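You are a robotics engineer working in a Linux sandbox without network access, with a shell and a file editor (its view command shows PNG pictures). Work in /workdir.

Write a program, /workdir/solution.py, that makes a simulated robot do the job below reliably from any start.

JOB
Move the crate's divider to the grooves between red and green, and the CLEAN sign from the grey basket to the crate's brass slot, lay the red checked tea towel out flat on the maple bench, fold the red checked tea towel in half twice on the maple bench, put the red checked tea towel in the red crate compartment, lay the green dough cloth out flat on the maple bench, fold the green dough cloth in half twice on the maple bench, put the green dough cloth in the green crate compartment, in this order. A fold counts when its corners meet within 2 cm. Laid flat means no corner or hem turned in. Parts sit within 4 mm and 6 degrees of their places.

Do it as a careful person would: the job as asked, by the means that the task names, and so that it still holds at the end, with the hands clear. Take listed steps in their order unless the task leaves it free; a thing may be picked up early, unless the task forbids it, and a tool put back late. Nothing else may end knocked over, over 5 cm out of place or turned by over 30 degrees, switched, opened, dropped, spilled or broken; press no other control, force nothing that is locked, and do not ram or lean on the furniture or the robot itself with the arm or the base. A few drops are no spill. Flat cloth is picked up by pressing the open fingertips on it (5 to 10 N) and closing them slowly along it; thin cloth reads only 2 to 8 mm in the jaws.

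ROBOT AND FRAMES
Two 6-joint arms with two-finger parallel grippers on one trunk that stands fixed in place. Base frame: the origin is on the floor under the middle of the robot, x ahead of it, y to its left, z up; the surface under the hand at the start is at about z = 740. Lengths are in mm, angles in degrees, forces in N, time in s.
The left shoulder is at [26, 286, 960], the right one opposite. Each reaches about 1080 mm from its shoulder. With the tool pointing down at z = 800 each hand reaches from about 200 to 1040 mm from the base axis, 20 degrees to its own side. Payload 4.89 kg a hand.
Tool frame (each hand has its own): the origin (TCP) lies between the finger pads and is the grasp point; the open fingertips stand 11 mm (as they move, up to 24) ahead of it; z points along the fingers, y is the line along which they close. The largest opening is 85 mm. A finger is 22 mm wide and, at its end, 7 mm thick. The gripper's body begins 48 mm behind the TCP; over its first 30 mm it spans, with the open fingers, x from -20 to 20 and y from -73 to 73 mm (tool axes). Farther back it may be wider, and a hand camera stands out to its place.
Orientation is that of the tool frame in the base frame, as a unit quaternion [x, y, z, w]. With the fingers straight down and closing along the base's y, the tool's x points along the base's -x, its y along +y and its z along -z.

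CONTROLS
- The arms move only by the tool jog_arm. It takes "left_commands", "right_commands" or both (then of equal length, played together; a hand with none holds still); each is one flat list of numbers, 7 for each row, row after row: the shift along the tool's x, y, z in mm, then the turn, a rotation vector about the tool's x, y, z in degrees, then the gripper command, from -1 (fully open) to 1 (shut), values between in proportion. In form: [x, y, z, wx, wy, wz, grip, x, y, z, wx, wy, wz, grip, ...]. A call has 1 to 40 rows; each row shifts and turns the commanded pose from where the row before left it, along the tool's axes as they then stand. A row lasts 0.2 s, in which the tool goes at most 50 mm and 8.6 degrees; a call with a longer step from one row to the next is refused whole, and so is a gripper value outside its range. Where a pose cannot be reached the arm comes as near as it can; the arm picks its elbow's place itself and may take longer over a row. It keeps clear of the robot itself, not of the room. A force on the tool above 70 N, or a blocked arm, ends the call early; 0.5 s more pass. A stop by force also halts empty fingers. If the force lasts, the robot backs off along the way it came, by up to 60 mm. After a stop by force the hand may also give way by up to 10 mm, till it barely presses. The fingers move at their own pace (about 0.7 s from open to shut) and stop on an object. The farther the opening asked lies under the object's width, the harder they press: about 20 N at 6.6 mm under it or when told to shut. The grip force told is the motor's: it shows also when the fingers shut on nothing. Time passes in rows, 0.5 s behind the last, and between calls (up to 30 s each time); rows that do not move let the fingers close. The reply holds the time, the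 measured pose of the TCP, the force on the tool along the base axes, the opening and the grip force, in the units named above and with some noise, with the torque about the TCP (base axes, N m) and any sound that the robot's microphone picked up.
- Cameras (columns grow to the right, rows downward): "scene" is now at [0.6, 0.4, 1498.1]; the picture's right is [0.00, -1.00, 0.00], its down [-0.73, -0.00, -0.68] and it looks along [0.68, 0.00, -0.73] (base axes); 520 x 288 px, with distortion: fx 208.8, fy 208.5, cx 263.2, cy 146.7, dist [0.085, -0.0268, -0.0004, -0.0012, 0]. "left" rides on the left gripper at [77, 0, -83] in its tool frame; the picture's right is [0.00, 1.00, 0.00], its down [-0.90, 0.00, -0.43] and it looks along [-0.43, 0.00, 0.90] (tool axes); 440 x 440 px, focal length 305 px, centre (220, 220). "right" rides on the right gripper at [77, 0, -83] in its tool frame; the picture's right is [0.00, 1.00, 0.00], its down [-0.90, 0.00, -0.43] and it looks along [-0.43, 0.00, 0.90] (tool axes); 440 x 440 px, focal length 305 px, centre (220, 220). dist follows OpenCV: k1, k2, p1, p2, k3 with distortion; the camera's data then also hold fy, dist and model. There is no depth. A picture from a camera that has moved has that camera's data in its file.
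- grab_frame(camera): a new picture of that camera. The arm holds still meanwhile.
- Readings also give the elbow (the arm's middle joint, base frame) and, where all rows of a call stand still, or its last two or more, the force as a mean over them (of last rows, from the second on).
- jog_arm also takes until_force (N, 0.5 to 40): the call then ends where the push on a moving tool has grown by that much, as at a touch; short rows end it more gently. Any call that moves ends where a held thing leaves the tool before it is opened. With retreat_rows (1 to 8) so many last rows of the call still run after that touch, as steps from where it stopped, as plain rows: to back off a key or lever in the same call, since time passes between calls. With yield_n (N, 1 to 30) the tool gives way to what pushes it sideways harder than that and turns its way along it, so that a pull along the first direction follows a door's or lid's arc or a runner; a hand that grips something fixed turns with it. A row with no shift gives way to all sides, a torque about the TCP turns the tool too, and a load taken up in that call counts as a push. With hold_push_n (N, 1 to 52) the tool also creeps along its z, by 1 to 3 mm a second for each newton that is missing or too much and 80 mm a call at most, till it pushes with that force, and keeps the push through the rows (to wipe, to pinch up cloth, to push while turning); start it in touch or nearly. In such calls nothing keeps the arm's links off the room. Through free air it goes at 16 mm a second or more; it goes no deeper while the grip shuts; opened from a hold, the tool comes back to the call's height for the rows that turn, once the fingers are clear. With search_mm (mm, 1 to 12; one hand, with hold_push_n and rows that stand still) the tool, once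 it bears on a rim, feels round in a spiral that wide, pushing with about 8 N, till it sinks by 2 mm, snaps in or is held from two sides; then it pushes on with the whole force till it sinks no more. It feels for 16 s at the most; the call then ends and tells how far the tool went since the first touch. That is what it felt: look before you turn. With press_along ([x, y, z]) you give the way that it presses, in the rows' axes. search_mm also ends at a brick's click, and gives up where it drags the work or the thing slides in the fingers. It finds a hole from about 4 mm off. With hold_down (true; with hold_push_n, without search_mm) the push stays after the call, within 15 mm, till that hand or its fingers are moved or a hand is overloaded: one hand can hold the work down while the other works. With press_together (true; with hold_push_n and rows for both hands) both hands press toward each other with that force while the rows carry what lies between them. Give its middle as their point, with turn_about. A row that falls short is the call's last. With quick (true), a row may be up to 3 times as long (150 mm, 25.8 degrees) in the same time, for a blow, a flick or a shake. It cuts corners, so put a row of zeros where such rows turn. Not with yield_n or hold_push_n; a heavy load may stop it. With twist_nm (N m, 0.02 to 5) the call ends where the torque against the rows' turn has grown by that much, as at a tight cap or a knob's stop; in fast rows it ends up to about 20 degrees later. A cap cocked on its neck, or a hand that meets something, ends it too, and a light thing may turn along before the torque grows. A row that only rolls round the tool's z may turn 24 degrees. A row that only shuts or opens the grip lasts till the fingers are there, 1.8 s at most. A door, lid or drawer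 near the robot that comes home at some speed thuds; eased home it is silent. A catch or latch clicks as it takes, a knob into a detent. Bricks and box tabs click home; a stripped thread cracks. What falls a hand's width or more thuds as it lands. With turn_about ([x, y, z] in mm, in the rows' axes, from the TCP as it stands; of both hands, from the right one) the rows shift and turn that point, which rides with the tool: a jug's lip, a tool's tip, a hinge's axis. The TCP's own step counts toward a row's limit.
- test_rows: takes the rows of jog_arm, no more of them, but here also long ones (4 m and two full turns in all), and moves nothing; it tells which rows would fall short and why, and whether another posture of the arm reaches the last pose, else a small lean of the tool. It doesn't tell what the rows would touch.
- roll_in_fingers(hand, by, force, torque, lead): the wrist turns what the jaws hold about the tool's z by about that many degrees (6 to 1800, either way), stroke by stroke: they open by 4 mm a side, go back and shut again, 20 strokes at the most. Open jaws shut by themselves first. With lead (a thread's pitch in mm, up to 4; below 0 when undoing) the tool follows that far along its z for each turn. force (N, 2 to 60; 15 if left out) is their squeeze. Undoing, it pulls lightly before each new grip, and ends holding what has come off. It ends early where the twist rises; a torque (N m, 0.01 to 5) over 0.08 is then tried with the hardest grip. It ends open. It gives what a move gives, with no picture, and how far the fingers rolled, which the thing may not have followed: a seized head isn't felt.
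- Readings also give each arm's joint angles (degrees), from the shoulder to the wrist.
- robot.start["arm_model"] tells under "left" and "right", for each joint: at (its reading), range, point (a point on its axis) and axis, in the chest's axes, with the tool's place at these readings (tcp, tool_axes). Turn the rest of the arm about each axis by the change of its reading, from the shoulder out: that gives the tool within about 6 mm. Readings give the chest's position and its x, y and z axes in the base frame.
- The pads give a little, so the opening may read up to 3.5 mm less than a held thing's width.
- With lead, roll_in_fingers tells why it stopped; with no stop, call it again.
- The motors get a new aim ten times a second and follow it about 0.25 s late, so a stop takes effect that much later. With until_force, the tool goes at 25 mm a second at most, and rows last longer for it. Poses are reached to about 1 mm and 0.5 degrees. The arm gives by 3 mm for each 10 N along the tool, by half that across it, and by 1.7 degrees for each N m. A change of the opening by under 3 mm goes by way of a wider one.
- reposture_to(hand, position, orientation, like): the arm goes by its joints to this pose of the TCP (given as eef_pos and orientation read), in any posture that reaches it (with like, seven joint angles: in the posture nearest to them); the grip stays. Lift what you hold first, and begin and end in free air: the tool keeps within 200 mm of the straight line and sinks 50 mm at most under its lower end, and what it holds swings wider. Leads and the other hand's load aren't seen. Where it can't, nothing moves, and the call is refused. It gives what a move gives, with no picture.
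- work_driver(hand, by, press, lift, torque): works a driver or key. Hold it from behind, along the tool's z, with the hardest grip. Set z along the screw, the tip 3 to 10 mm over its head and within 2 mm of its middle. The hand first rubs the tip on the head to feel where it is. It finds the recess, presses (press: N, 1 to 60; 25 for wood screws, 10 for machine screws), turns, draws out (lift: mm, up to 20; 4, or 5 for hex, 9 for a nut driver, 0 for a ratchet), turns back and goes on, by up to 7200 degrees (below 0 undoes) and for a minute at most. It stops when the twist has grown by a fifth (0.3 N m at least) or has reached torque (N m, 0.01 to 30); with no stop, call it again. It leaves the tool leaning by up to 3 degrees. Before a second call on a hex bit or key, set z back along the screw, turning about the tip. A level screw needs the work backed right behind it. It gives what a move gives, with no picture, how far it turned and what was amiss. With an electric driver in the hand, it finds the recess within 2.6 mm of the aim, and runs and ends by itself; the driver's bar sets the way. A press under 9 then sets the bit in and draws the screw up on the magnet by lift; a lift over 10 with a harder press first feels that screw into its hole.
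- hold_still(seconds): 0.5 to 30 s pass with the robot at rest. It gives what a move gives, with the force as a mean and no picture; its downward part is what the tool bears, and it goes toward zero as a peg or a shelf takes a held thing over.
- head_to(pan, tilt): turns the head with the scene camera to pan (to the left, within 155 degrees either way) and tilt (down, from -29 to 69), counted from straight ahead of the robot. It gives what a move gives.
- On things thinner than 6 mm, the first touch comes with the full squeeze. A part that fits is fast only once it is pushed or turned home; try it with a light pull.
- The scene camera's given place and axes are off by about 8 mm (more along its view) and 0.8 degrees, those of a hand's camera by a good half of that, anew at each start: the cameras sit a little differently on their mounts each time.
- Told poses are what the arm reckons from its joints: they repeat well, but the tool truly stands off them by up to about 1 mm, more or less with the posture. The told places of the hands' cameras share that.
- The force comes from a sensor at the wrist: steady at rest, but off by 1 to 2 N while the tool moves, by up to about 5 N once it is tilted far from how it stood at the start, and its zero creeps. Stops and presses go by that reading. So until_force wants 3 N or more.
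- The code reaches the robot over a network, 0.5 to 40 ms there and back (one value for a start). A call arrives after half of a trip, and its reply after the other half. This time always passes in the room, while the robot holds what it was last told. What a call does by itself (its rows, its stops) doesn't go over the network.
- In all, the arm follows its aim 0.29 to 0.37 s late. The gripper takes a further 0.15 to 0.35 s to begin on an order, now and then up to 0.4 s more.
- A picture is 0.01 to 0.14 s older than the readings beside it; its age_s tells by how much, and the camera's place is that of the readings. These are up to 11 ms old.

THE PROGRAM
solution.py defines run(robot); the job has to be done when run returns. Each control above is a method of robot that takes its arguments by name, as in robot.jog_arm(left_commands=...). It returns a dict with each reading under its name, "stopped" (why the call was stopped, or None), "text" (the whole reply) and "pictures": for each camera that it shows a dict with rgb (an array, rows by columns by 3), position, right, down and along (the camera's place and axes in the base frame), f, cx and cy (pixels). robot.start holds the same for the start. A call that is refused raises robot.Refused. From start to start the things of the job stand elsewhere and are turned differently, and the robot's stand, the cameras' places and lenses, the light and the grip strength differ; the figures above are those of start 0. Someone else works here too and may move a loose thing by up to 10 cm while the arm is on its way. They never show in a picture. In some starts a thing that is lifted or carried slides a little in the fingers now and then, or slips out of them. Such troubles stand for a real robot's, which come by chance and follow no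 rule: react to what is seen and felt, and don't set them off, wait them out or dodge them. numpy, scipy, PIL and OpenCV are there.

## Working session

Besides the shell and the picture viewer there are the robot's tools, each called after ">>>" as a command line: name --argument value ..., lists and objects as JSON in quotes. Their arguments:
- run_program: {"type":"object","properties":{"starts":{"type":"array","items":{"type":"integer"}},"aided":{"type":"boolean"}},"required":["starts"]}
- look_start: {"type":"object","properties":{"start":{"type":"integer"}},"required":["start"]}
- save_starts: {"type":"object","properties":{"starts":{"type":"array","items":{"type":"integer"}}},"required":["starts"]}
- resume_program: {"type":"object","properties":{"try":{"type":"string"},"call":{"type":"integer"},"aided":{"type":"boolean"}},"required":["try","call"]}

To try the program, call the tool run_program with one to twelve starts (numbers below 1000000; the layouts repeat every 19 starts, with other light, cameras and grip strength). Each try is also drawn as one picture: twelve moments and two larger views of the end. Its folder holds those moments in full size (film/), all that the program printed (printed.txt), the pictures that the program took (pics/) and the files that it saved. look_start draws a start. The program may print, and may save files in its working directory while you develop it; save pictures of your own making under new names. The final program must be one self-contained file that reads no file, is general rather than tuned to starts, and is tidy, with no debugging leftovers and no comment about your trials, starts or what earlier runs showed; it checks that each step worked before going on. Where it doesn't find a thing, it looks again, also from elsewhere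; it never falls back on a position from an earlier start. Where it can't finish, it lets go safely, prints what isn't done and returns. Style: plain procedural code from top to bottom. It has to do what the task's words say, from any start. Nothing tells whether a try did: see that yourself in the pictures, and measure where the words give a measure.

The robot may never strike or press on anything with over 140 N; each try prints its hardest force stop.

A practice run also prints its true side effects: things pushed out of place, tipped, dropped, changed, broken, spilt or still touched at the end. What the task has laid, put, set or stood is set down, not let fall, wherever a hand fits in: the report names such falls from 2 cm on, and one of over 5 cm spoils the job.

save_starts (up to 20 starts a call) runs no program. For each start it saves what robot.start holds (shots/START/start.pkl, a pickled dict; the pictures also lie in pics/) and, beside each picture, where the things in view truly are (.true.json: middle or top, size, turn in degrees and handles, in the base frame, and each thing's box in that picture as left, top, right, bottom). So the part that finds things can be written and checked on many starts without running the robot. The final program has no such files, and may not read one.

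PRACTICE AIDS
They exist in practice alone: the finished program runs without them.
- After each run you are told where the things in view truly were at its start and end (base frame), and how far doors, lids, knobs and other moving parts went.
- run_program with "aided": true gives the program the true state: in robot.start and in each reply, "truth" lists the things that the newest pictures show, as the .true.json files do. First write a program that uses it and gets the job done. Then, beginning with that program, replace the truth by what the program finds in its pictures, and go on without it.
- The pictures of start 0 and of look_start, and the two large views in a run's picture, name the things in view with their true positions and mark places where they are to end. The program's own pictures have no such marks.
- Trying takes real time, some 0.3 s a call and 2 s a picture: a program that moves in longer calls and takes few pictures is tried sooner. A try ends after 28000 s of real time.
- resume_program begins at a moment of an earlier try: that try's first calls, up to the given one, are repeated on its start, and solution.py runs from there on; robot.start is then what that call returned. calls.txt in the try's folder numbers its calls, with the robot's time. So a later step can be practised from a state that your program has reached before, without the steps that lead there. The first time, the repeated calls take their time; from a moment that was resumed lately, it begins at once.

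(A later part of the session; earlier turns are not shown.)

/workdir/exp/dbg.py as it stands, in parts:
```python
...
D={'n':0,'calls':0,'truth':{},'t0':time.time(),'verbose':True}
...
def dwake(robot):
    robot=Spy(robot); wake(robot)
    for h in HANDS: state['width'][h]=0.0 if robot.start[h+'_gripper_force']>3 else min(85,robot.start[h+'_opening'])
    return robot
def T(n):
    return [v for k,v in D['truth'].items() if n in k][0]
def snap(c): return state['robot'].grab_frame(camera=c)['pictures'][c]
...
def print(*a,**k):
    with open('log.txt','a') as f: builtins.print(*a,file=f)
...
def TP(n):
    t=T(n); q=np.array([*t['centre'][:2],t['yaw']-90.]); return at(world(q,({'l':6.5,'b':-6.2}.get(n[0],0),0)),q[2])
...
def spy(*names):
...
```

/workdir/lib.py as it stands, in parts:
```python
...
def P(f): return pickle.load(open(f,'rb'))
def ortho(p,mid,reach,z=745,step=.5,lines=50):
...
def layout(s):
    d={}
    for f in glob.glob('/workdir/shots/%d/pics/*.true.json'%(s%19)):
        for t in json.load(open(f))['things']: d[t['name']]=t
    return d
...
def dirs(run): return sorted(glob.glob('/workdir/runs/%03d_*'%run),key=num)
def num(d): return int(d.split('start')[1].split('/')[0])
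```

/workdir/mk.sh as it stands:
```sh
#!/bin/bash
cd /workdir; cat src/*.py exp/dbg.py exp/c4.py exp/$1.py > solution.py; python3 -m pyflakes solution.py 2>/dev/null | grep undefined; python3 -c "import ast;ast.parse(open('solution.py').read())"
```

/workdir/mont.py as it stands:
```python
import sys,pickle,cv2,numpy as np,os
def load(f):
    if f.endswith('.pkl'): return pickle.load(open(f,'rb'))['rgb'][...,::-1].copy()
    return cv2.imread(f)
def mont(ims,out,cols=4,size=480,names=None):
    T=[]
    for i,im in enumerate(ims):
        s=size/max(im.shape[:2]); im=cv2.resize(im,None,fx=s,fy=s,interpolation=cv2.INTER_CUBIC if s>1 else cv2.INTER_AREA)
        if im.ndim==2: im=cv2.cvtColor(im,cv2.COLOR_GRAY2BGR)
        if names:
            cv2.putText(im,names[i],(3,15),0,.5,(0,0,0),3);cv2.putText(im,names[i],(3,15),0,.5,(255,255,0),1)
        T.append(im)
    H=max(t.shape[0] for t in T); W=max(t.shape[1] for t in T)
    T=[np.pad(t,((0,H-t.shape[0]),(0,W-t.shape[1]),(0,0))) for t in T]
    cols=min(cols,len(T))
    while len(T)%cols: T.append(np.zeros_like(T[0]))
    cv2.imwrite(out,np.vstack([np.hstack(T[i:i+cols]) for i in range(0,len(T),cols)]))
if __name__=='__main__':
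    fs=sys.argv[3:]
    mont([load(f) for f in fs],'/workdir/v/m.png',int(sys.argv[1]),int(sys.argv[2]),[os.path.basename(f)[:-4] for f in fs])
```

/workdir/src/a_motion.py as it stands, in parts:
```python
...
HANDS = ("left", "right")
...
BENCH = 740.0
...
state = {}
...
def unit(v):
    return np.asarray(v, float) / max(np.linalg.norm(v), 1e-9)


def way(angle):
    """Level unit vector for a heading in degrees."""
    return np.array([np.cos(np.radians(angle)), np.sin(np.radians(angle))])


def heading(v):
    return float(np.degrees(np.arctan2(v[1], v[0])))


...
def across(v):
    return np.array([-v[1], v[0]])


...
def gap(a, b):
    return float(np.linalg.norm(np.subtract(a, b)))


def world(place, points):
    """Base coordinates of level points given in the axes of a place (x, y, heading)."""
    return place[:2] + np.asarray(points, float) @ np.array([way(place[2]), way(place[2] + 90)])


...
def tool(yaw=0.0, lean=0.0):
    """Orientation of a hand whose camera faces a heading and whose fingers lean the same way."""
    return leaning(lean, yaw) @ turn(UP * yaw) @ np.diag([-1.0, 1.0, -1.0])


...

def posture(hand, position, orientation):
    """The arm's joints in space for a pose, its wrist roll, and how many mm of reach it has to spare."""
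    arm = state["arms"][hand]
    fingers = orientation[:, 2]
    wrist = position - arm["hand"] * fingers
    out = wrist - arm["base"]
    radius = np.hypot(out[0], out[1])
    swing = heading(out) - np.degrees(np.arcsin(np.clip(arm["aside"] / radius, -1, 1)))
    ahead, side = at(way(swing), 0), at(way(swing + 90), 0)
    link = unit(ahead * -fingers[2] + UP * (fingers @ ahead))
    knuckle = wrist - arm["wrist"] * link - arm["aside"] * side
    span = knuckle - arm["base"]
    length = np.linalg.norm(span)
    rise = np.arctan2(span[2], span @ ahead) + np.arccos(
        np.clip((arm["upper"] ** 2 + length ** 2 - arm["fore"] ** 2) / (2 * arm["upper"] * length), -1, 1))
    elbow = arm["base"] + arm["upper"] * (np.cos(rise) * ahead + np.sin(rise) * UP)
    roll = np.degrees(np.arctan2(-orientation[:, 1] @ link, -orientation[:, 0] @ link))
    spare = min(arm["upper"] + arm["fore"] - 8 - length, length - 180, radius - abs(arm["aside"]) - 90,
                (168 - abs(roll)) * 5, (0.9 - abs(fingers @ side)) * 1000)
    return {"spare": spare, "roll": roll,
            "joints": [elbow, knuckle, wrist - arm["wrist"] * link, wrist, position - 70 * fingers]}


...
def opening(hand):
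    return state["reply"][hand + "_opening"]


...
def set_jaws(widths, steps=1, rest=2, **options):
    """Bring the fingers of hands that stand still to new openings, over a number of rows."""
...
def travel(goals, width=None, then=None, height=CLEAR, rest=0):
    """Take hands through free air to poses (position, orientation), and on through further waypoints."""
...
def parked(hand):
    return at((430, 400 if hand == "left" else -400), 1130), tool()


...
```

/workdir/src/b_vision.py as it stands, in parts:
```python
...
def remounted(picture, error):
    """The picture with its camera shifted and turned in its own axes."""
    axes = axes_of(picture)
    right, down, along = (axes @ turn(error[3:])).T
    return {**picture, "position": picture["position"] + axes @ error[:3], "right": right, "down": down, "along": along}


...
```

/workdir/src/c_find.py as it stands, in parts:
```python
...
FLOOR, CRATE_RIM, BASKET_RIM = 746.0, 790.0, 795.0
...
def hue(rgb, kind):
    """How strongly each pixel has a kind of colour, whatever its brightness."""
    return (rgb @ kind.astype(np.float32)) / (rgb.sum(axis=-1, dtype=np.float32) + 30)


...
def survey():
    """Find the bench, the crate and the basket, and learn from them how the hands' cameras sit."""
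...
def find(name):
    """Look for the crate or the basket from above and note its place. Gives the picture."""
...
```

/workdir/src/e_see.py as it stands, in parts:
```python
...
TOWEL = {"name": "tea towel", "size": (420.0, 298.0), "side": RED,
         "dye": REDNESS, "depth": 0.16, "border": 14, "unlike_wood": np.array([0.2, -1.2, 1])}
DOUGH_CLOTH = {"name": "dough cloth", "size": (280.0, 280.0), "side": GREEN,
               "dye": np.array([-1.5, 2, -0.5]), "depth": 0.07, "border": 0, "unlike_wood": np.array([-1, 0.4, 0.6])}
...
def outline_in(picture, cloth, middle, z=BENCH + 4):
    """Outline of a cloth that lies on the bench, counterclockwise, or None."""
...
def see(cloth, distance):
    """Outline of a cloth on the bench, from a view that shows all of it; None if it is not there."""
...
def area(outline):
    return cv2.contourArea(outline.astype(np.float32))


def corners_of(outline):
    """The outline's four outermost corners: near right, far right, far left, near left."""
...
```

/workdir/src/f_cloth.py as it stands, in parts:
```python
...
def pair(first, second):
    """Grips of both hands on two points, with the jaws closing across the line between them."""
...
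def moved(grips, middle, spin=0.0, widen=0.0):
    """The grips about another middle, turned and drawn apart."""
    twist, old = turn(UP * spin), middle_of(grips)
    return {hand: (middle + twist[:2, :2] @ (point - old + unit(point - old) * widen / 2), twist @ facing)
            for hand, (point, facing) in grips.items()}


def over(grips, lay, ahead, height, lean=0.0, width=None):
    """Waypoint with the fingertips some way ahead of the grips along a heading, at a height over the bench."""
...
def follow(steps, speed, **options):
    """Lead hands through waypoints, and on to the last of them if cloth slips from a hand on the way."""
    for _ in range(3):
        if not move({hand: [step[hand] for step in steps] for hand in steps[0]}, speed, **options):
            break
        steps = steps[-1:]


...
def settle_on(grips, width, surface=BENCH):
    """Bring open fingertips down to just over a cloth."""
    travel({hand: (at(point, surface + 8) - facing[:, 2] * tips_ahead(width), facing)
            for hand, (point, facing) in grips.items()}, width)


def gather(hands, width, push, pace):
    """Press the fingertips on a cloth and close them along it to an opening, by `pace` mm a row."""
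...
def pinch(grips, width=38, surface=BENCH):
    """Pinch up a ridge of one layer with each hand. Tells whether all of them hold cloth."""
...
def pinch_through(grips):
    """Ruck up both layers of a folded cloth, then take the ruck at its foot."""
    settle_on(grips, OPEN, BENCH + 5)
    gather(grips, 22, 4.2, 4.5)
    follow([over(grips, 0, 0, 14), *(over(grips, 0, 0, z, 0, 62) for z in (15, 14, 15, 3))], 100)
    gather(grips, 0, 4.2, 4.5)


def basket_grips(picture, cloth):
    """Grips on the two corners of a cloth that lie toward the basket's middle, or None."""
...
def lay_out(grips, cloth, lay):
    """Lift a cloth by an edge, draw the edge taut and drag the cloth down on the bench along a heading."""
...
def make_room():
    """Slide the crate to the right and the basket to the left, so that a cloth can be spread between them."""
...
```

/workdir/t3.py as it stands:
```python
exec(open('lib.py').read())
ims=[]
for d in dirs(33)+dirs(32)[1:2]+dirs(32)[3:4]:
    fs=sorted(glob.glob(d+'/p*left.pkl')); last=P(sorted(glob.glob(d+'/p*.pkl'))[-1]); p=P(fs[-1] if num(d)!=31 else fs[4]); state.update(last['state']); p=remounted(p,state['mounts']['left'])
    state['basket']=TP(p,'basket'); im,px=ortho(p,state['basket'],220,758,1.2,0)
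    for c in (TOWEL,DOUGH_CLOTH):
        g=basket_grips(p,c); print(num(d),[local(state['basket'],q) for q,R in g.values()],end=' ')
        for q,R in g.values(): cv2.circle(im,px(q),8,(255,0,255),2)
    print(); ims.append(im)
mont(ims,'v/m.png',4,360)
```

View /workdir/v/m.png

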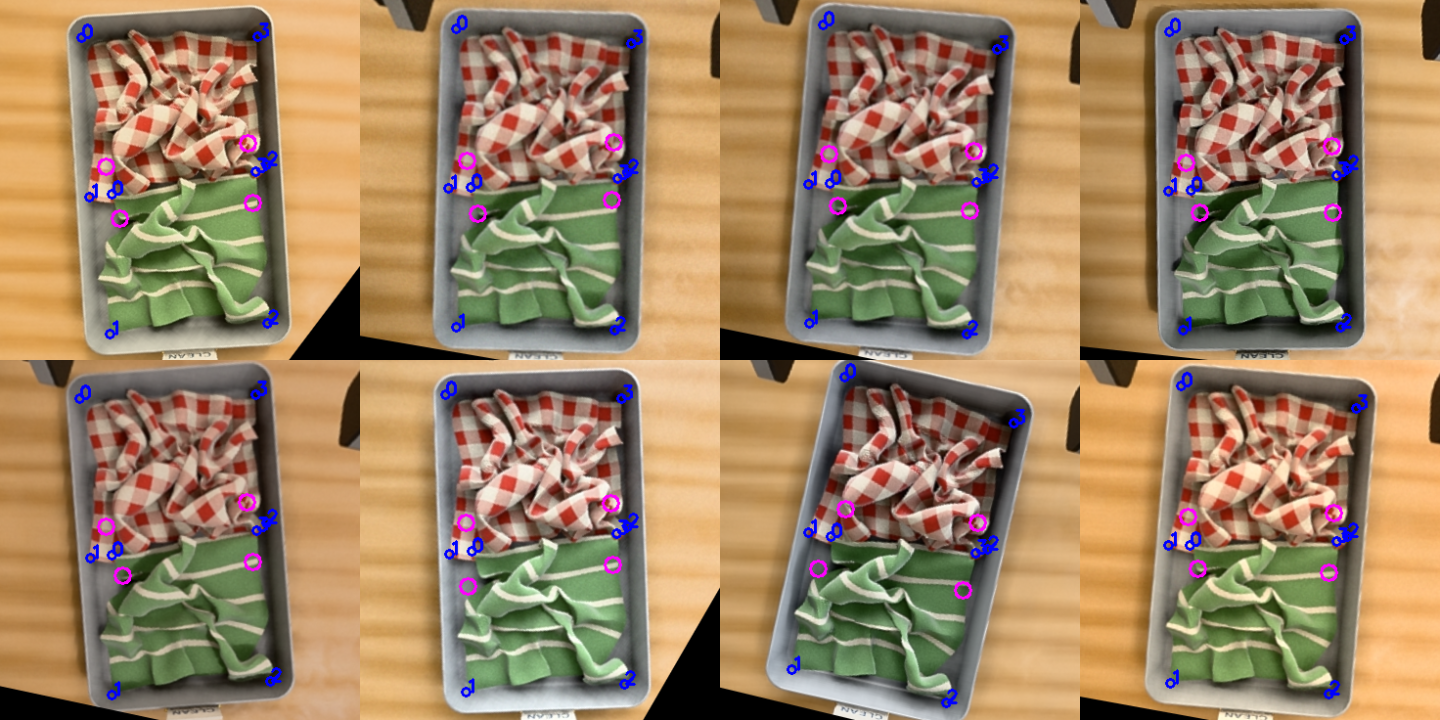

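```bash
cd /workdir && sed -i 's/"dye": GREENNESS, "depth": 0.01/"dye": np.array([-1.5, 2, -0.5]), "depth": 0.07/' src/e_see.py && sed -i 's/grown(other, 40)/grown(other, 45)/' src/f_cloth.py && cat >> src/f_cloth.py <<'E'


def edge_grips(first, second, inside):
    """Grips just inside two corners of a cloth."""
    along = unit(second - first)
    inward = across(along) * np.sign(across(along) @ (inside - first))
    return pair(first + 14 * along + 28 * inward, second - 14 * along + 28 * inward)
E
cat > exp/c4.py <<'E'
def C(cloth): return np.array(T(cloth['name'])['own_corners'])
def spread(cloth):
    c=C(cloth); return round(max(gap(a,b) for a in c for b in c))
def report(tag,cloth,o):
    c=C(cloth); t=T(cloth['name']); q=corners_of(o)
    print('==',tag,'#%d t=%.0f real=%.0f'%(D['calls'],state['reply']['clock'],time.time()-D['t0']),'open',t['lies_open'],'top',t['top_z'],'sides',[round(gap(c[i],c[i-3])) for i in range(4)],'seen',[round(gap(q[i],q[i-3])) for i in range(4)],'area %.3f'%(area(o)/np.prod(cloth['size'])),'err',[round(min(gap(a,b[:2]) for b in c)) for a in q])
    return q
def seed(): return int(abs(sum(state['robot'].start['left_eef_pos'])*10))
def flatten(cloth):
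    for _ in range(3):
        travel({'right':parked('right')}); g=basket_grips(find('basket'),cloth)
        if pinch(g,42,FLOOR+3): break
    lay_out(g,cloth,180); o=see(cloth,500); q=report('first',cloth,o)
    for _ in range(2):
        g=edge_grips(q[1],q[2],o.mean(0))
        if pinch(g): break
    lay_out(g,cloth,0); o=see(cloth,500); return report('flat',cloth,o)
def let_go(g,lay,lean):
    if lean: follow([over(g,lay,0,z,lean,30) for z in (26,27,28)]+[over(g,lay,24,49,lean),over(g,lay,65,96)],100)
    else: set_jaws({h:45 for h in g},rest=0)
def fold1(cloth,q,w=38,bias=0,lean=0,drag=85):
    a,b=(q[0]+q[3])/2,(q[1]+q[2])/2; e=unit(b-a); lay=heading(e)+90; L=cloth['size'][0]/2-(w-36)/2
    g=pair(a+e*14-way(lay)*bias,b-e*14-way(lay)*bias); pinch(g,w)
    G=moved(g,state['work']+(0,105),90-lay); lay=90; H=18 if lean else 12; S=-L-drag
    follow([over(g,lay,0,L*.6),over(G,lay,S+L*.5,L+10),over(G,lay,S,L+5,lean/2)],150,rest=2)
    follow([over(G,lay,S+s,z,lean*k) for s,z,k in ((25,L-30,.5),(70,L-80,.6),(80,L-45,.7),(L+20,30,1),(L+40,H+2,1),(L+drag,H,1))],130)
    let_go(G,lay,lean); o=see(cloth,400); q=report('fold1',cloth,o)
    c=C(cloth); c=c[np.argsort(c[:,0])]; d=[(p[np.argmax(p[:,2])]-p[np.argmin(p[:,2])])*(1,-1,1) for p in (c[:2],c[2:])]
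    print('## F1',cloth['name'][:3],(w,bias,lean),'top-bottom (x,protrude,z)',*d)
    return q
def fold2(cloth,q,bias=3,drag=60):
    a,b=(q[0]+q[1])/2,(q[2]+q[3])/2; e=unit(b-a); lay=heading(e)-90; L=cloth['size'][1]/2-44
    g=pair(a+e*22-way(lay)*bias,b-e*16-way(lay)*bias); pinch_through(g); op=[opening(h) for h in g]
    G=moved(g,state['work']+(60,0),-lay); lay=0; S=-L-drag
    follow([over(g,lay,0,L*.5),over(G,lay,S+L*.5,L+20,12),over(G,lay,S,L+20,25)],130,rest=2)
    follow([over(G,lay,S+s,z,k) for s,z,k in ((25,L-25,25),(55,L-55,35),(L+10,22,45),(L+drag,18,45))],110)
    let_go(G,lay,45); o=see(cloth,330); q=report('fold2',cloth,o)
    c=C(cloth); c=c[np.argsort(c[:,2])]
    print('## F2',cloth['name'][:3],bias,op,'SPREAD',spread(cloth),*(c[1:]-c[0]))
    return q
def transfer(cloth,q,two=True,w=80,lean=45,drag=5):
    a,b=q[1],q[2]; e=unit(b-a); lay=heading(e)-90; back=way(lay)*(w/2-6); L=cloth['size'][1]/2-w/2+3
    g=pair(a+e*24-back,b-e*20-back) if two else {'right':(a+e*gap(a,b)*.33-back,tool(lay+90))}
    settle_on(g,w,BENCH+12); gather(g,0,5,4); op=[opening(h) for h in g]
    G=moved(g,state['work']+(40,0),-lay); lay=0; S=-L-drag
    follow([over(g,lay,-20,L*.4),over(G,lay,S+L*.5,L),over(G,lay,S,L+20,lean/2)],120,rest=3)
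    follow([over(G,lay,S+s,z,lean*k) for s,z,k in ((25,L-30,.6),(55,L-60,.8),(L-5,28,1),(L+drag,18,1))],110)
    let_go(G,lay,lean); o=see(cloth,330); q=report('moved',cloth,o)
    c=C(cloth); c=c[np.argsort(c[:,2])]
    print('## TR',cloth['name'][:3],(two,w,lean),op,'SPREAD',spread(cloth),*(c[1:]-c[0]))
    return q
def dump(cloth):
    g={'right':(state['cloth'],tool(0))}; settle_on(g,85,BENCH+20); gather(g,0,8,8); G=moved(g,world(state['crate'],(cloth['side']*70,0)))
    follow([over(g,0,0,400),over(G,0,0,400),over(G,0,0,60)],240); set_jaws({'right':60},rest=0)
E
cat > exp/e23.py <<'E'
@guarded
def run(robot):
    robot=dwake(robot); D['verbose']=False; k=seed()
    spy('slide','pinch')
    survey(); make_room(); print('## work',state['work'],state['bench'],k%12)
    for cloth in (DOUGH_CLOTH,) if k%2 else (TOWEL,):
        q=flatten(cloth); q=fold1(cloth,q,*[(38,0,0),(38,0,45),(60,5,45)][k%3]); q=fold2(cloth,q)
        q=transfer(cloth,q,True); q=transfer(cloth,q,False)
E
sed -i 's#exp/dbg.py exp#exp/dbg.py exp/c4.py exp#' mk.sh; ./mk.sh e23; python3 t3.py; python3 - <<'E'
exec(open('/workdir/lib.py').read())
for s in range(19):
    y=layout(s); print(s,int(abs(sum(P('/workdir/shots/%d/start.pkl'%s)['left_eef_pos'])*10))%12,np.array(y['maple bench']['top'][:2])-(415,680),end='; ')
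for d in dirs(27):
    p=P(sorted(glob.glob(d+'/p*right.pkl'))[1]); b=TP(layout(0),'basket'); p=P('/workdir/shots/%d/start.pkl'%num(d))['pictures']['left']
    print(np.round(np.percentile(hue(p['rgb'],DOUGH_CLOTH['dye']),[30,80,99])*100),end=' ')
E
```

```text
21 [array([-24.5, -89. ]), array([-45.5,  88. ])] 21 [array([ 52. , -75.5]), array([41.5, 88. ])] 
23 [array([-23., -89.]), array([-48.5,  89.5])] 23 [array([ 52., -74.]), array([22., 88.])] 
28 [array([-26., -89.]), array([-48.5,  89.5])] 28 [array([ 46., -74.]), array([37. , 89.5])] 
31 [array([-26., -89.]), array([-44. ,  89.5])] 31 [array([ 44.5, -74. ]), array([49. , 89.5])] 
34 [array([-24.5, -89. ]), array([-45.5,  88. ])] 34 [array([ 44.5, -72.5]), array([38.5, 88. ])] 
37 [array([-26., -89.]), array([-44. ,  89.5])] 37 [array([ 50.5, -74. ]), array([40., 88.])] 
22 [array([-24.5, -89. ]), array([-42.5,  89.5])] 22 [array([ 55., -77.]), array([49., 88.])] 
27 [array([-26., -89.]), array([-42.5,  89.5])] 27 [array([ 49., -74.]), array([41.5, 88. ])] 
0 5 [ 395. -690.]; 1 6 [ 395. -490.]; 2 4 [ 395. -690.]; 3 9 [ 345. -640.]; 4 8 [ 395. -490.]; 5 1 [ 345. -540.]; 6 2 [ 295. -590.]; 7 6 [ 445. -540.]; 8 1 [ 345. -590.]; 9 8 [ 445. -490.]; 10 6 [ 395. -540.]; 11 10 [ 395. -590.]; 12 0 [ 295. -590.]; 13 10 [ 395. -690.]; 14 0 [ 395. -690.]; 15 5 [ 495. -590.]; 16 7 [ 295. -690.]; 17 6 [ 395. -590.]; 18 7 [ 445. -640.]; [-8. -2. 30.] [-8.  1. 32.] [-10.  -3.  32.] [-8. -1. 27.] [-8.  0. 28.] [-7.  2. 43.] [-7.  1. 27.] [-9. -2. 32.] [-8. -2. 33.] [-8. -0. 34.] [-8. -0. 32.] 
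```

```bash
cd /workdir && cat > exp/e23.py <<'E'
@guarded
def run(robot):
    robot=dwake(robot); D['verbose']=False; k=seed()
    spy('slide','pinch')
    survey(); make_room(); print('## work',state['work'],state['bench'],k%12)
    for cloth in (TOWEL,DOUGH_CLOTH):
        q=flatten(cloth); q=fold1(cloth,q,*[(38,0,0),(38,0,45),(60,5,45)][k%3]); q=fold2(cloth,q)
        q=transfer(cloth,q,True)
        if cloth is TOWEL: dump(cloth)
E
./mk.sh e23
```

```text
(no output)
```

>>> run_program --starts '[15,16,12]' --aided true

```text
start 15: the program ran to its end; ended at 429 s after 136 calls; force stops 0; side effects: none; picture: runs/034_start15/film.png
truly, at the start (base frame, mm): linen crate middle [879.0, -377.0, 765.0], turned 10.0 degrees; crate divider middle [850.0, -212.0, 779.0], turned 10.0 degrees; clean sign middle [531.0, 363.0, 781.0], turned -86.0 degrees; red checked tea towel middle [812.0, 384.0, 759.0], its own corners [[902.0, 500.0, 746.0], [707.0, 487.0, 768.0], [750.0, 271.0, 747.0], [907.0, 284.0, 749.0]], 32% lying open; maple bench top [910.0, 90.0, 740.0], turned 90.0 degrees; red crate compartment top [862.0, -280.0, 746.0], turned 10.0 degrees; green dough cloth middle [640.0, 372.0, 758.0], its own corners [[711.0, 460.0, 767.0], [539.0, 460.0, 753.0], [556.0, 266.0, 745.0], [741.0, 284.0, 745.0]], 46% lying open; green crate compartment top [896.0, -475.0, 746.0], turned 10.0 degrees; grey wash basket middle [724.0, 378.0, 767.0], turned -86.0 degrees
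truly, at the end (base frame, mm): linen crate middle [737.0, -464.0, 765.0], turned 88.0 degrees; crate divider middle [569.0, -456.0, 779.0], turned 88.0 degrees; clean sign middle [523.0, 271.0, 781.0], turned -90.0 degrees; red checked tea towel middle [676.0, -459.0, 780.0], its own corners [[649.0, -462.0, 747.0], [633.0, -469.0, 764.0], [597.0, -504.0, 747.0], [664.0, -484.0, 747.0]], 13% lying open; maple bench top [910.0, 90.0, 740.0], turned 90.0 degrees; green dough cloth middle [717.0, -116.0, 748.0], its own corners [[752.0, 73.0, 741.0], [632.0, -142.0, 741.0], [703.0, -294.0, 741.0], [639.0, -155.0, 741.0]], 43% lying open; grey wash basket middle [716.0, 271.0, 767.0], turned -90.0 degrees

start 16: the program ran to its end; ended at 373 s after 126 calls; force stops 0; side effects: none; picture: runs/034_start16/film.png
truly, at the start (base frame, mm): linen crate middle [502.0, -292.0, 765.0], turned -90.0 degrees; crate divider middle [670.0, -292.0, 779.0], turned -90.0 degrees; clean sign middle [331.0, 221.0, 781.0], turned -84.0 degrees; red checked tea towel middle [610.0, 250.0, 759.0], its own corners [[698.0, 368.0, 746.0], [503.0, 350.0, 768.0], [551.0, 135.0, 747.0], [708.0, 152.0, 749.0]], 32% lying open; maple bench top [710.0, -10.0, 740.0], turned 90.0 degrees; red crate compartment top [601.0, -292.0, 746.0], turned -90.0 degrees; green dough cloth middle [439.0, 233.0, 758.0], its own corners [[508.0, 323.0, 767.0], [336.0, 318.0, 753.0], [358.0, 125.0, 745.0], [542.0, 147.0, 745.0]], 47% lying open; green crate compartment top [403.0, -292.0, 746.0], turned -90.0 degrees; grey wash basket middle [523.0, 241.0, 767.0], turned -84.0 degrees
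truly, at the end (base frame, mm): linen crate middle [586.0, -439.0, 765.0], turned -90.0 degrees; clean sign middle [361.0, 378.0, 781.0], turned -90.0 degrees; maple bench top [710.0, -10.0, 740.0], turned 90.0 degrees; green dough cloth middle [610.0, -27.0, 747.0], its own corners [[571.0, 112.0, 741.0], [600.0, 92.0, 741.0], [594.0, -166.0, 745.0], [539.0, -159.0, 753.0]], 50% lying open; grey wash basket middle [554.0, 379.0, 767.0], turned -90.0 degrees

start 12: the program ran to its end; ended at 382 s after 119 calls; force stops 0; side effects: none; picture: runs/034_start12/film.png
truly, at the start (base frame, mm): linen crate middle [649.0, -293.0, 765.0], turned 174.0 degrees; crate divider middle [631.0, -459.0, 779.0], turned 174.0 degrees; clean sign middle [339.0, 385.0, 781.0], turned -89.0 degrees; red checked tea towel middle [620.0, 389.0, 759.0], its own corners [[717.0, 498.0, 746.0], [522.0, 498.0, 768.0], [551.0, 280.0, 747.0], [709.0, 283.0, 749.0]], 32% lying open; maple bench top [710.0, 90.0, 740.0], turned 90.0 degrees; red crate compartment top [639.0, -391.0, 746.0], turned 174.0 degrees; green dough cloth middle [448.0, 388.0, 758.0], its own corners [[524.0, 471.0, 767.0], [353.0, 481.0, 753.0], [357.0, 287.0, 745.0], [543.0, 293.0, 745.0]], 46% lying open; green crate compartment top [659.0, -194.0, 746.0], turned 174.0 degrees; grey wash basket middle [532.0, 388.0, 767.0], turned -89.0 degrees
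truly, at the end (base frame, mm): linen crate middle [577.0, -441.0, 765.0], turned 91.0 degrees; crate divider middle [409.0, -444.0, 779.0], turned 91.0 degrees; clean sign middle [357.0, 376.0, 781.0], turned -89.0 degrees; maple bench top [710.0, 90.0, 740.0], turned 90.0 degrees; green dough cloth middle [648.0, -7.0, 747.0], its own corners [[561.0, -40.0, 741.0], [578.0, -46.0, 741.0], [591.0, -84.0, 744.0], [570.0, -59.0, 751.0]], 29% lying open; grey wash basket middle [550.0, 379.0, 767.0], turned -89.0 degrees
```

```bash
cd /workdir; for d in runs/034_*; do echo "=== $d"; cut -c1-210 $d/log.txt; done
```

```text
=== runs/034_start12
> slide #21 t=28 (crate [ 580 -440 0]) -> None
> slide #28 t=40 (basket [560. 380. 180.]) -> None
## work [590.  -25.3] [ 282.4 -597.8] 0
> pinch #33 t=58 ({left:([579.8 468.6] arr) right:([602.3 290.5] arr)} 42 749.00) -> True
  #35 jog 37r 16s t=71 l [748.6, 155.3, 1074.8] F[0.2, -1.8, -0.3] o2.3 g35.5 r [750.1, -205.4, 1073.5] F[0.1, 1.3, -0.7] o2.7 g35.8 stopped in row 34 (left hand): the force on the tool changed by as muc 
== first #39 t=81 real=117 open 0.73 top 780.0 sides [273, 364, 223, 362] seen [219, 370, 269, 387] area 0.704 err [7, 10, 3, 18]
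> pinch #41 t=91 ({left:([673.1 131.4] arr) right:([ 597.5 -202.6] arr)}) -> True
  #43 jog 9r 4s t=98 l [429.9, 169.2, 1073.9] F[-0.4, -3.2, 0.0] o2.3 g35.7 r [430.2, -218.9, 1073.9] F[0.1, 3.2, 0.0] o2.3 g35.7 stopped in row 9 (left hand): the force on the tool changed by as much 
== flat #47 t=109 real=159 open 0.98 top 752.0 sides [289, 417, 278, 398] seen [270, 414, 293, 417] area 0.942 err [2, 21, 3, 2]
> pinch #49 t=122 ({left:([482.5 -39.8] arr) right:([735.8 -31.9] arr)} 38) -> True
== fold1 #54 t=136 real=196 open 0.52 top 757.0 sides [298, 6, 287, 15] seen [302, 203, 300, 209] area 0.497 err [2, 0, 198, 202]
## F1 tea (38, 0, 0) top-bottom (x,protrude,z) [-3.  5.  1.] [-14.  -5.   4.]
== fold2 #63 t=174 real=280 open 0.28 top 768.0 sides [17, 12, 30, 26] seen [161, 215, 150, 218] area 0.270 err [4, 131, 245, 201]
## F2 tea 3 [4.3, 11.7] SPREAD 34 [-3.  5.  0.] [26. -1.  0.] [-3. 17.  2.]
== moved #70 t=210 real=380 open 0.28 top 770.0 sides [19, 14, 31, 26] seen [153, 224, 147, 218] area 0.263 err [4, 124, 244, 200]
## TR tea (True, 80, 45) [6.2, 6.2] SPREAD 39 [-6. 18.  0.] [-4.  4.  0.] [25. -6.  0.]
> pinch #79 t=242 ({left:([536.2 448.2] arr) right:([546.4 292.3] arr)} 42 749.00) -> True
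== first #85 t=261 real=483 open 0.82 top 758.0 sides [154, 281, 195, 260] seen [225, 279, 209, 273] area 0.777 err [34, 1, 0, 55]
> pinch #88 t=272 ({left:([642.7 110.3] arr) right:([ 668.2 -139.8] arr)}) -> False
> pinch #90 t=279 ({left:([642.7 110.3] arr) right:([ 668.2 -139.8] arr)}) -> True
== flat #95 t=293 real=540 open 0.95 top 758.0 sides [271, 270, 253, 276] seen [252, 266, 268, 275] area 0.887 err [2, 3, 3, 3]
> pinch #97 t=305 ({left:([502. -26.5] arr) right:([733.6 -36.1] arr)} 38) -> True
== fold1 #102 t=319 real=575 open 0.51 top 762.0 sides [279, 22, 274, 12] seen [282, 134, 266, 133] area 0.482 err [4, 2, 113, 129]
## F1 dou (38, 0, 0) top-bottom (x,protrude,z) [11.  3.  5.] [ 0. -0.  0.]
== fold2 #111 t=354 real=663 open 0.3 top 766.0 sides [18, 26, 25, 18] seen [144, 152, 134, 134] area 0.256 err [2, 121, 177, 118]
## F2 dou 3 [4.3, 4.3] SPREAD 42 [-35.  23.   1.] [-17.  19.   1.] [-23.  10.   3.]
  #113 jog 29r 9s t=362 l [675.2, 23.2, 761.4] F[-1.0, 0.0, 2.6] o64.4 g0.7 r [696.5, -78.1, 760.3] F[-2.9, -0.1, 9.1] o65.5 g3.7 stopped in row 10 (right hand): the held thing left the tool; the comm 
== moved #119 t=382 real=741 open 0.29 top 774.0 sides [18, 40, 33, 23] seen [144, 154, 126, 145] area 0.266 err [3, 117, 172, 125]
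## TR dou (True, 80, 45) [7.4, 5.9] SPREAD 53 [17. -6.  0.] [ 30. -44.   3.] [  9. -19.  10.]
=== runs/034_start15
> slide #28 t=42 (crate [ 747.4 -463.1 360. ]) -> None
> slide #35 t=54 (basket [722.4 271.9 180. ]) -> None
## work [692.4 -89. ] [ 492.4 -598.1] 5
> pinch #40 t=72 ({left:([746.1 362.2] arr) right:([764.6 183.8] arr)} 42 749.00) -> True
  #42 jog 36r 18s t=85 l [849.9, 105.0, 1074.3] F[0.6, -3.4, -0.6] o2.3 g23.4 r [851.0, -284.1, 1074.5] F[-0.1, 3.0, -0.2] o2.9 g24.3 stopped in row 36 (left hand): the force on the tool changed by as muc 
== first #46 t=95 real=129 open 0.78 top 766.0 sides [277, 405, 150, 418] seen [217, 418, 277, 404] area 0.769 err [66, 2, 4, 12]
> pinch #48 t=110 ({left:([771.5 77. ] arr) right:([ 718.1 -309.6] arr)}) -> True
== flat #53 t=125 real=175 open 0.95 top 761.0 sides [274, 413, 231, 415] seen [260, 417, 276, 418] area 0.915 err [30, 1, 2, 0]
> pinch #55 t=138 ({left:([593.9 -95.5] arr) right:([833.8 -93.9] arr)} 60) -> True
== fold1 #60 t=153 real=221 open 0.51 top 764.0 sides [270, 47, 290, 26] seen [317, 193, 297, 193] area 0.488 err [1, 2, 193, 190]
## F1 tea (60, 5, 45) top-bottom (x,protrude,z) [ 0. -0.  0.] [-25.   4.   5.]
  #62 jog 23r 8s t=161 l [683.1, 30.1, 760.6] F[0.6, -0.4, 1.4] o61.6 g1.0 r [690.3, -122.8, 761.4] F[0.1, 0.0, 1.3] o63.2 g0.9 stopped in row 11 (right hand): the held thing left the tool; the comm 
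== fold2 #72 t=200 real=321 open 0.27 top 779.0 sides [38, 45, 64, 2] seen [173, 216, 148, 200] area 0.268 err [1, 109, 211, 188]
## F2 tea 3 [4.8, 10.8] SPREAD 64 [-58.  24.   0.] [2. 1. 0.] [-15.  35.   4.]
== moved #79 t=234 real=403 open 0.25 top 777.0 sides [42, 46, 77, 11] seen [161, 219, 140, 199] area 0.250 err [2, 85, 203, 185]
## TR tea (True, 80, 45) [4.0, 7.2] SPREAD 77 [-63.  23.   0.] [11.  1.  0.] [-19.  37.   5.]
> pinch #88 t=269 ({left:([702.5 341.3] arr) right:([709. 188.3] arr)} 42 749.00) -> True
== first #94 t=287 real=513 open 0.81 top 760.0 sides [158, 281, 188, 269] seen [224, 280, 212, 271] area 0.768 err [36, 2, 1, 52]
> pinch #97 t=303 ({left:([746.5 39. ] arr) right:([ 767.9 -212.1] arr)}) -> False
> pinch #99 t=315 ({left:([746.5 39. ] arr) right:([ 767.9 -212.1] arr)}) -> True
  #100 jog 17r 3s t=316 l [746.9, 40.5, 828.0] F[0.8, 0.3, -2.6] o0.0 g15.4 r [768.6, -213.5, 828.6] F[0.5, -0.1, -1.8] o2.3 g23.5 stopped in row 4 (left hand): the held thing left the tool; the comman 
== flat #105 t=329 real=583 open 0.39 top 781.0 sides [123, 185, 160, 176] seen [307, 60, 281, 62] area 0.340 err [66, 17, 47, 10]
> pinch #107 t=342 ({left:([ 552. -156.7] arr) right:([ 812.8 -210.2] arr)} 60) -> True
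== fold1 #114 t=357 real=646 open 0.62 top 758.0 sides [201, 266, 268, 269] seen [269, 332, 68, 271] area 0.558 err [3, 4, 66, 2]
## F1 dou (60, 5, 45) top-bottom (x,protrude,z) [-141. -143.    8.] [ 198. -180.    6.]
== fold2 #125 t=398 real=732 open 0.41 top 769.0 sides [222, 153, 111, 257] seen [109, 319, 19, 355] area 0.361 err [5, 107, 18, 33]
## F2 dou 3 [4.8, 4.0] SPREAD 353 [  24. -151.    0.] [  4. -42.   0.] [114. 190.  17.]
  #127 jog 29r 5s t=405 l [749.1, 39.2, 754.1] F[-0.3, -0.1, -0.6] o82.4 g0.1 r [770.1, -236.0, 759.3] F[-0.7, -0.4, 1.6] o68.8 g0.3 stopped in row 9 (left hand): the held thing left the tool; the comman 
  #128 jog 24r 4s t=407 l [749.3, 39.0, 758.0] F[-0.9, 0.5, 6.5] o62.8 g3.9 r [770.2, -235.6, 762.4] F[-0.4, 0.0, 0.4] o59.5 g0.0 stopped in row 3 (right hand): the held thing left the tool; the comma 
  #129 jog 19r 6s t=410 l [749.4, 39.0, 762.1] F[0.0, -0.3, 1.0] o42.0 g0.6 r [770.5, -235.4, 764.8] F[-0.3, -0.2, 1.9] o40.0 g0.1 stopped in row 5 (left hand): the held thing left the tool; the comman 
  #130 jog 13r 5s t=412 l [749.2, 38.8, 763.8] F[-0.3, 0.2, 0.0] o27.9 g0.0 r [769.5, -235.2, 766.2] F[-0.7, -0.4, 3.1] o27.9 g1.0 stopped in row 3 (left hand): the held thing left the tool; the comman 
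== moved #136 t=429 real=794 open 0.43 top 771.0 sides [246, 168, 153, 254] seen [84, 336, 35, 361] area 0.379 err [7, 81, 10, 27]
## TR dou (True, 80, 45) [9.2, 3.6] SPREAD 370 [-120. -215.    0.] [ -49. -367.    0.] [-113. -228.    0.]
=== runs/034_start16
> slide #21 t=28 (crate [ 580 -440 180]) -> None
> slide #28 t=41 (basket [560. 380. 180.]) -> None
## work [590.  -24.9] [ 287.8 -693.8] 7
> pinch #33 t=54 ({left:([584.4 466.7] arr) right:([604.5 288.2] arr)} 42 749.00) -> True
  #35 jog 36r 16s t=67 l [748.9, 151.7, 1074.5] F[0.1, -1.9, 0.2] o2.0 g35.6 r [748.1, -201.6, 1073.6] F[-0.1, 1.6, -0.7] o3.2 g37.8 stopped in row 32 (right hand): the force on the tool changed by as mu 
== first #39 t=77 real=102 open 0.77 top 784.0 sides [275, 348, 234, 417] seen [192, 417, 260, 384] area 0.738 err [46, 2, 2, 21]
> pinch #41 t=86 ({left:([667.7 127.5] arr) right:([ 604.8 -256.7] arr)}) -> True
== flat #48 t=104 real=141 open 0.98 top 752.0 sides [289, 416, 284, 415] seen [285, 417, 290, 417] area 0.954 err [1, 3, 1, 2]
> pinch #50 t=112 ({left:([475. -21.8] arr) right:([734.3 -23.4] arr)} 38) -> True
== fold1 #55 t=126 real=174 open 0.54 top 768.0 sides [299, 24, 296, 21] seen [297, 204, 309, 218] area 0.521 err [2, 1, 183, 195]
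## F1 tea (38, 0, 45) top-bottom (x,protrude,z) [  2. -24.   2.] [-5. 20.  1.]
== fold2 #66 t=166 real=260 open 0.3 top 768.0 sides [31, 49, 22, 39] seen [158, 225, 152, 226] area 0.281 err [5, 133, 231, 180]
## F2 tea 3 [4.0, 2.5] SPREAD 66 [ 30. -25.   0.] [-7. 30.  4.] [ 10. -16.   4.]
== moved #73 t=196 real=331 open 0.3 top 776.0 sides [33, 55, 31, 58] seen [176, 231, 147, 214] area 0.282 err [1, 124, 236, 183]
## TR tea (True, 80, 45) [6.0, 4.0] SPREAD 84 [ 43. -39.   0.] [ 0. 33.  4.] [ 19. -19.   4.]
> pinch #82 t=228 ({left:([537.8 446.9] arr) right:([548.8 292.4] arr)} 42 749.00) -> True
== first #88 t=247 real=434 open 0.83 top 760.0 sides [147, 281, 231, 276] seen [247, 280, 205, 270] area 0.775 err [17, 1, 0, 59]
> pinch #91 t=260 ({left:([633.9 123.5] arr) right:([ 682.8 -123.7] arr)}) -> False
> pinch #94 t=269 ({left:([633.9 123.5] arr) right:([ 682.8 -123.7] arr)}) -> False
== flat #99 t=282 real=481 open 0.81 top 760.0 sides [150, 272, 212, 279] seen [231, 272, 205, 276] area 0.755 err [18, 1, 1, 57]
  #100 jog 27r 3s t=288 l [507.3, -1.7, 889.5] F[-0.3, -0.2, -0.1] o38.5 g0.1 r [687.5, 1.5, 891.0] F[-0.6, 0.5, 0.1] o37.5 g0.0  ['left hand out of reach, approached as far as the a']
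> pinch #102 t=294 ({left:([502.1 -27.3] arr) right:([689.6 2.9] arr)} 38) -> False
  #103 jog 10r 1s t=295 l [505.2, -9.1, 852.5] F[0.3, 0.1, 0.7] o38.0 g0.1 r [687.7, 1.4, 847.3] F[-0.7, 0.4, -0.6] o38.0 g0.0  ['left hand out of reach, approached as far as the a', 'right hand out of reach, a
  #104 jog 22r 0s t=295 l [505.2, -9.0, 852.6] F[0.3, 0.1, 0.3] o38.0 g0.2 r [687.7, 1.5, 847.3] F[-0.7, 0.5, -0.4] o38.0 g0.1 stopped in row 1 (left hand): the arm was blocked (arm near the other  ['left hand 
== fold1 #108 t=306 real=498 open 0.82 top 757.0 sides [153, 274, 213, 280] seen [234, 274, 210, 277] area 0.767 err [19, 2, 1, 57]
## F1 dou (38, 0, 45) top-bottom (x,protrude,z) [ -9. 280.   2.] [ -50. -269.    3.]
== fold2 #119 t=345 real=576 open 0.45 top 766.0 sides [22, 256, 34, 276] seen [144, 275, 116, 276] area 0.429 err [14, 102, 60, 48]
## F2 dou 3 [4.5, 2.8] SPREAD 276 [ -23. -255.    2.] [12. 18.  6.] [ -52. -250.   20.]
== moved #126 t=373 real=630 open 0.5 top 774.0 sides [35, 258, 56, 273] seen [155, 280, 128, 271] area 0.466 err [5, 96, 66, 36]
## TR dou (True, 80, 45) [2.8, 4.5] SPREAD 279 [ 29. -20.   0.] [  23. -278.    4.] [ -32. -271.   12.]
```

```bash
cd /workdir && cat > sees.py <<'E'
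# python3 sees.py RUN starts(comma) first last cols size
exec(open('/workdir/lib.py').read())
run=int(sys.argv[1]); S=[int(x) for x in sys.argv[2].split(',')] if sys.argv[2]!='all' else None; idx=eval(sys.argv[3]); cols,size=map(int,sys.argv[4:6]); ims=[]
for d in dirs(run):
    if S and num(d) not in S: continue
    ps=[(f,p) for f in sorted(glob.glob(d+'/p*right.pkl')) for p in [P(f)] if 'see' in p['who']]
    for i in idx:
        if i>=len(ps): ims.append(np.zeros((size,size,3),np.uint8)); continue
        f,p=ps[i]; state.update(p['state']); p=remounted(p,state['mounts']['right']); r=(p['position'][2]-740-170)*.75+25
        cs=[(c,o) for c in (TOWEL,DOUGH_CLOTH) for o in [outline_in(p,c,state['cloth'])] if o is not None]
        m=(cs[0][1].min(0)+cs[0][1].max(0))/2 if cs else state['cloth']
        im,px=ortho(p,m,r,744,2*r/size,0)
        for c,o in cs: cv2.polylines(im,[np.array([px(q) for q in o])],True,(200,0,200),1)
        cv2.putText(im,'%d %s'%(num(d),f.split('/')[-1][:4]),(3,14),0,.5,(0,0,0),1); ims.append(im)
mont(ims,'/workdir/v/m.png',cols,size)
E
python3 sees.py 34 all "[0,1,2,3,5,6]" 6 290
```

```text
(no output)
```

View /workdir/v/m.png

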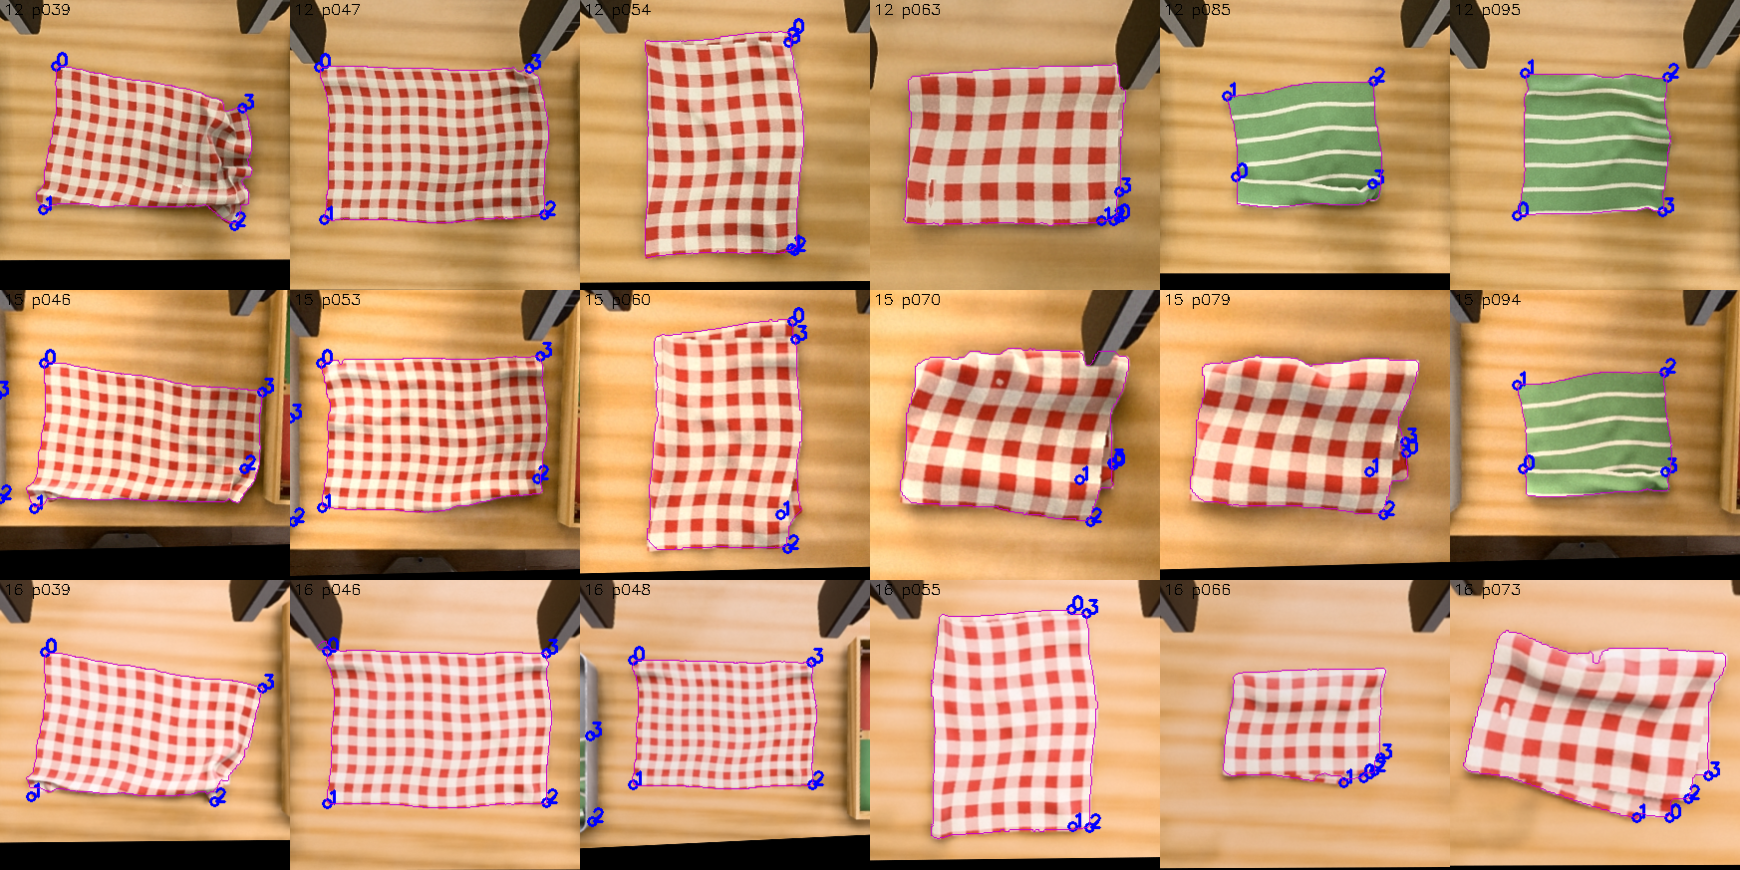

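```bash
cd /workdir
cat > mkr.py <<'E'
# python3 mkr.py RUN START PIC < body
exec(open('/workdir/lib.py').read())
import base64,subprocess
p=P(glob.glob('/workdir/runs/%03d_start%s/p%03d_*.pkl'%(int(sys.argv[1]),sys.argv[2],int(sys.argv[3])))[0])
def lit(x): return 'np.array(%r)'%x.tolist() if isinstance(x,np.ndarray) else '{'+','.join('%r:%s'%(k,lit(v)) for k,v in x.items())+'}' if isinstance(x,dict) else repr(float(x) if isinstance(x,np.floating) else x)
body=''.join('    '+l for l in sys.stdin)
open('/workdir/exp/r.py','w').write("@guarded\ndef run(robot):\n    robot=dwake(robot); D['verbose']=False; state.update(%s)\n%s"%(lit(p['state']),body))
subprocess.call(['/workdir/mk.sh','r'])
E
cat >> exp/c4.py <<'E'
def lag(tag,cloth=TOWEL):
    snap('right'); c=C(cloth); print('  lag',tag,[round(gap(c[i],c[i-3])) for i in range(4)],c[0]-c[3],c[1]-c[2],[opening(h) for h in HANDS])
def fold2b(cloth,q,how,bias=3,drag=60,lean=45,L=None,ins=(22,16)):
    a,b=(q[0]+q[1])/2,(q[2]+q[3])/2; e=unit(b-a); lay=heading(e)-90; L=L or cloth['size'][1]/2-44
    g=pair(a+e*ins[0]-way(lay)*bias,b-e*ins[1]-way(lay)*bias); how(g,{'left':g['left']},{'right':g['right']}); op=[opening(h) for h in g]
    G=moved(g,state['work']+(60,0),-lay); lay=0; S=-L-drag
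    follow([over(g,lay,0,L*.6),over(G,lay,S+L*.5,L+20,lean/4),over(G,lay,S,L+20,lean/2)],130,rest=2); lag('hang',cloth)
    follow([over(G,lay,S+s,z,k*lean) for s,z,k in ((25,L-25,.55),(55,L-55,.8),(L+10,22,1),(L+drag,18,1))],110); lag('laid',cloth)
    let_go(G,lay,lean); o=see(cloth,350); q=report('fold2',cloth,o)
    c=C(cloth); print('## F2',cloth['name'][:3],bias,op,'SPREAD',spread(cloth),*(c[1:]-c[0]))
    return q
E
python3 mkr.py 34 12 54 <<'E'
q=report('fold1',TOWEL,see(TOWEL,400))
def how(g,O,M):
    settle_on(g,85,BENCH+25); lag('start'); follow([over(O,0,0,0)],100)
    gather(O,0,5,4.5); lag('O gathered')
    follow([over(O,0,0,50)],100); lag('O lifted')
    follow([over(M,0,0,0)],100); gather(M,40,4.2,4.5); lag('M half'); gather(M,0,4.2,4.5); lag('M shut')
fold2b(TOWEL,q,how)
E
```

```text
(no output)
```

>>> resume_program --try "034_start12" --call 54 --aided true

```text
start 12: the program ran to its end; ended at 183 s after 21 calls; force stops 0; side effects: none; picture: runs/035_start12/film.png
truly, at the start (base frame, mm): linen crate middle [649.0, -293.0, 765.0], turned 174.0 degrees; crate divider middle [631.0, -459.0, 779.0], turned 174.0 degrees; clean sign middle [339.0, 385.0, 781.0], turned -89.0 degrees; red checked tea towel middle [620.0, 389.0, 759.0], its own corners [[717.0, 498.0, 746.0], [522.0, 498.0, 768.0], [551.0, 280.0, 747.0], [709.0, 283.0, 749.0]], 32% lying open; maple bench top [710.0, 90.0, 740.0], turned 90.0 degrees; red crate compartment top [639.0, -391.0, 746.0], turned 174.0 degrees; green dough cloth middle [448.0, 388.0, 758.0], its own corners [[524.0, 471.0, 767.0], [353.0, 481.0, 753.0], [357.0, 287.0, 745.0], [543.0, 293.0, 745.0]], 46% lying open; green crate compartment top [659.0, -194.0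, 746.0], turned 174.0 degrees; grey wash basket middle [532.0, 388.0, 767.0], turned -89.0 degrees
truly, at the end (base frame, mm): linen crate middle [577.0, -441.0, 765.0], turned 91.0 degrees; crate divider middle [409.0, -444.0, 779.0], turned 91.0 degrees; clean sign middle [357.0, 376.0, 781.0], turned -89.0 degrees; red checked tea towel middle [625.0, -21.0, 751.0], its own corners [[584.0, -112.0, 741.0], [556.0, -111.0, 742.0], [552.0, -118.0, 741.0], [584.0, -118.0, 742.0]], 25% lying open; maple bench top [710.0, 90.0, 740.0], turned 90.0 degrees; red crate compartment top [478.0, -443.0, 746.0], turned 91.0 degrees; green dough cloth middle [469.0, 379.0, 757.0], its own corners [[562.0, 468.0, 745.0], [371.0, 472.0, 753.0], [376.0, 278.0, 745.0], [574.0, 285.0, 745.0]], 49% lying open; grey wash basket middle [550.0, 379.0, 767.0], turned -89.0 degrees
```

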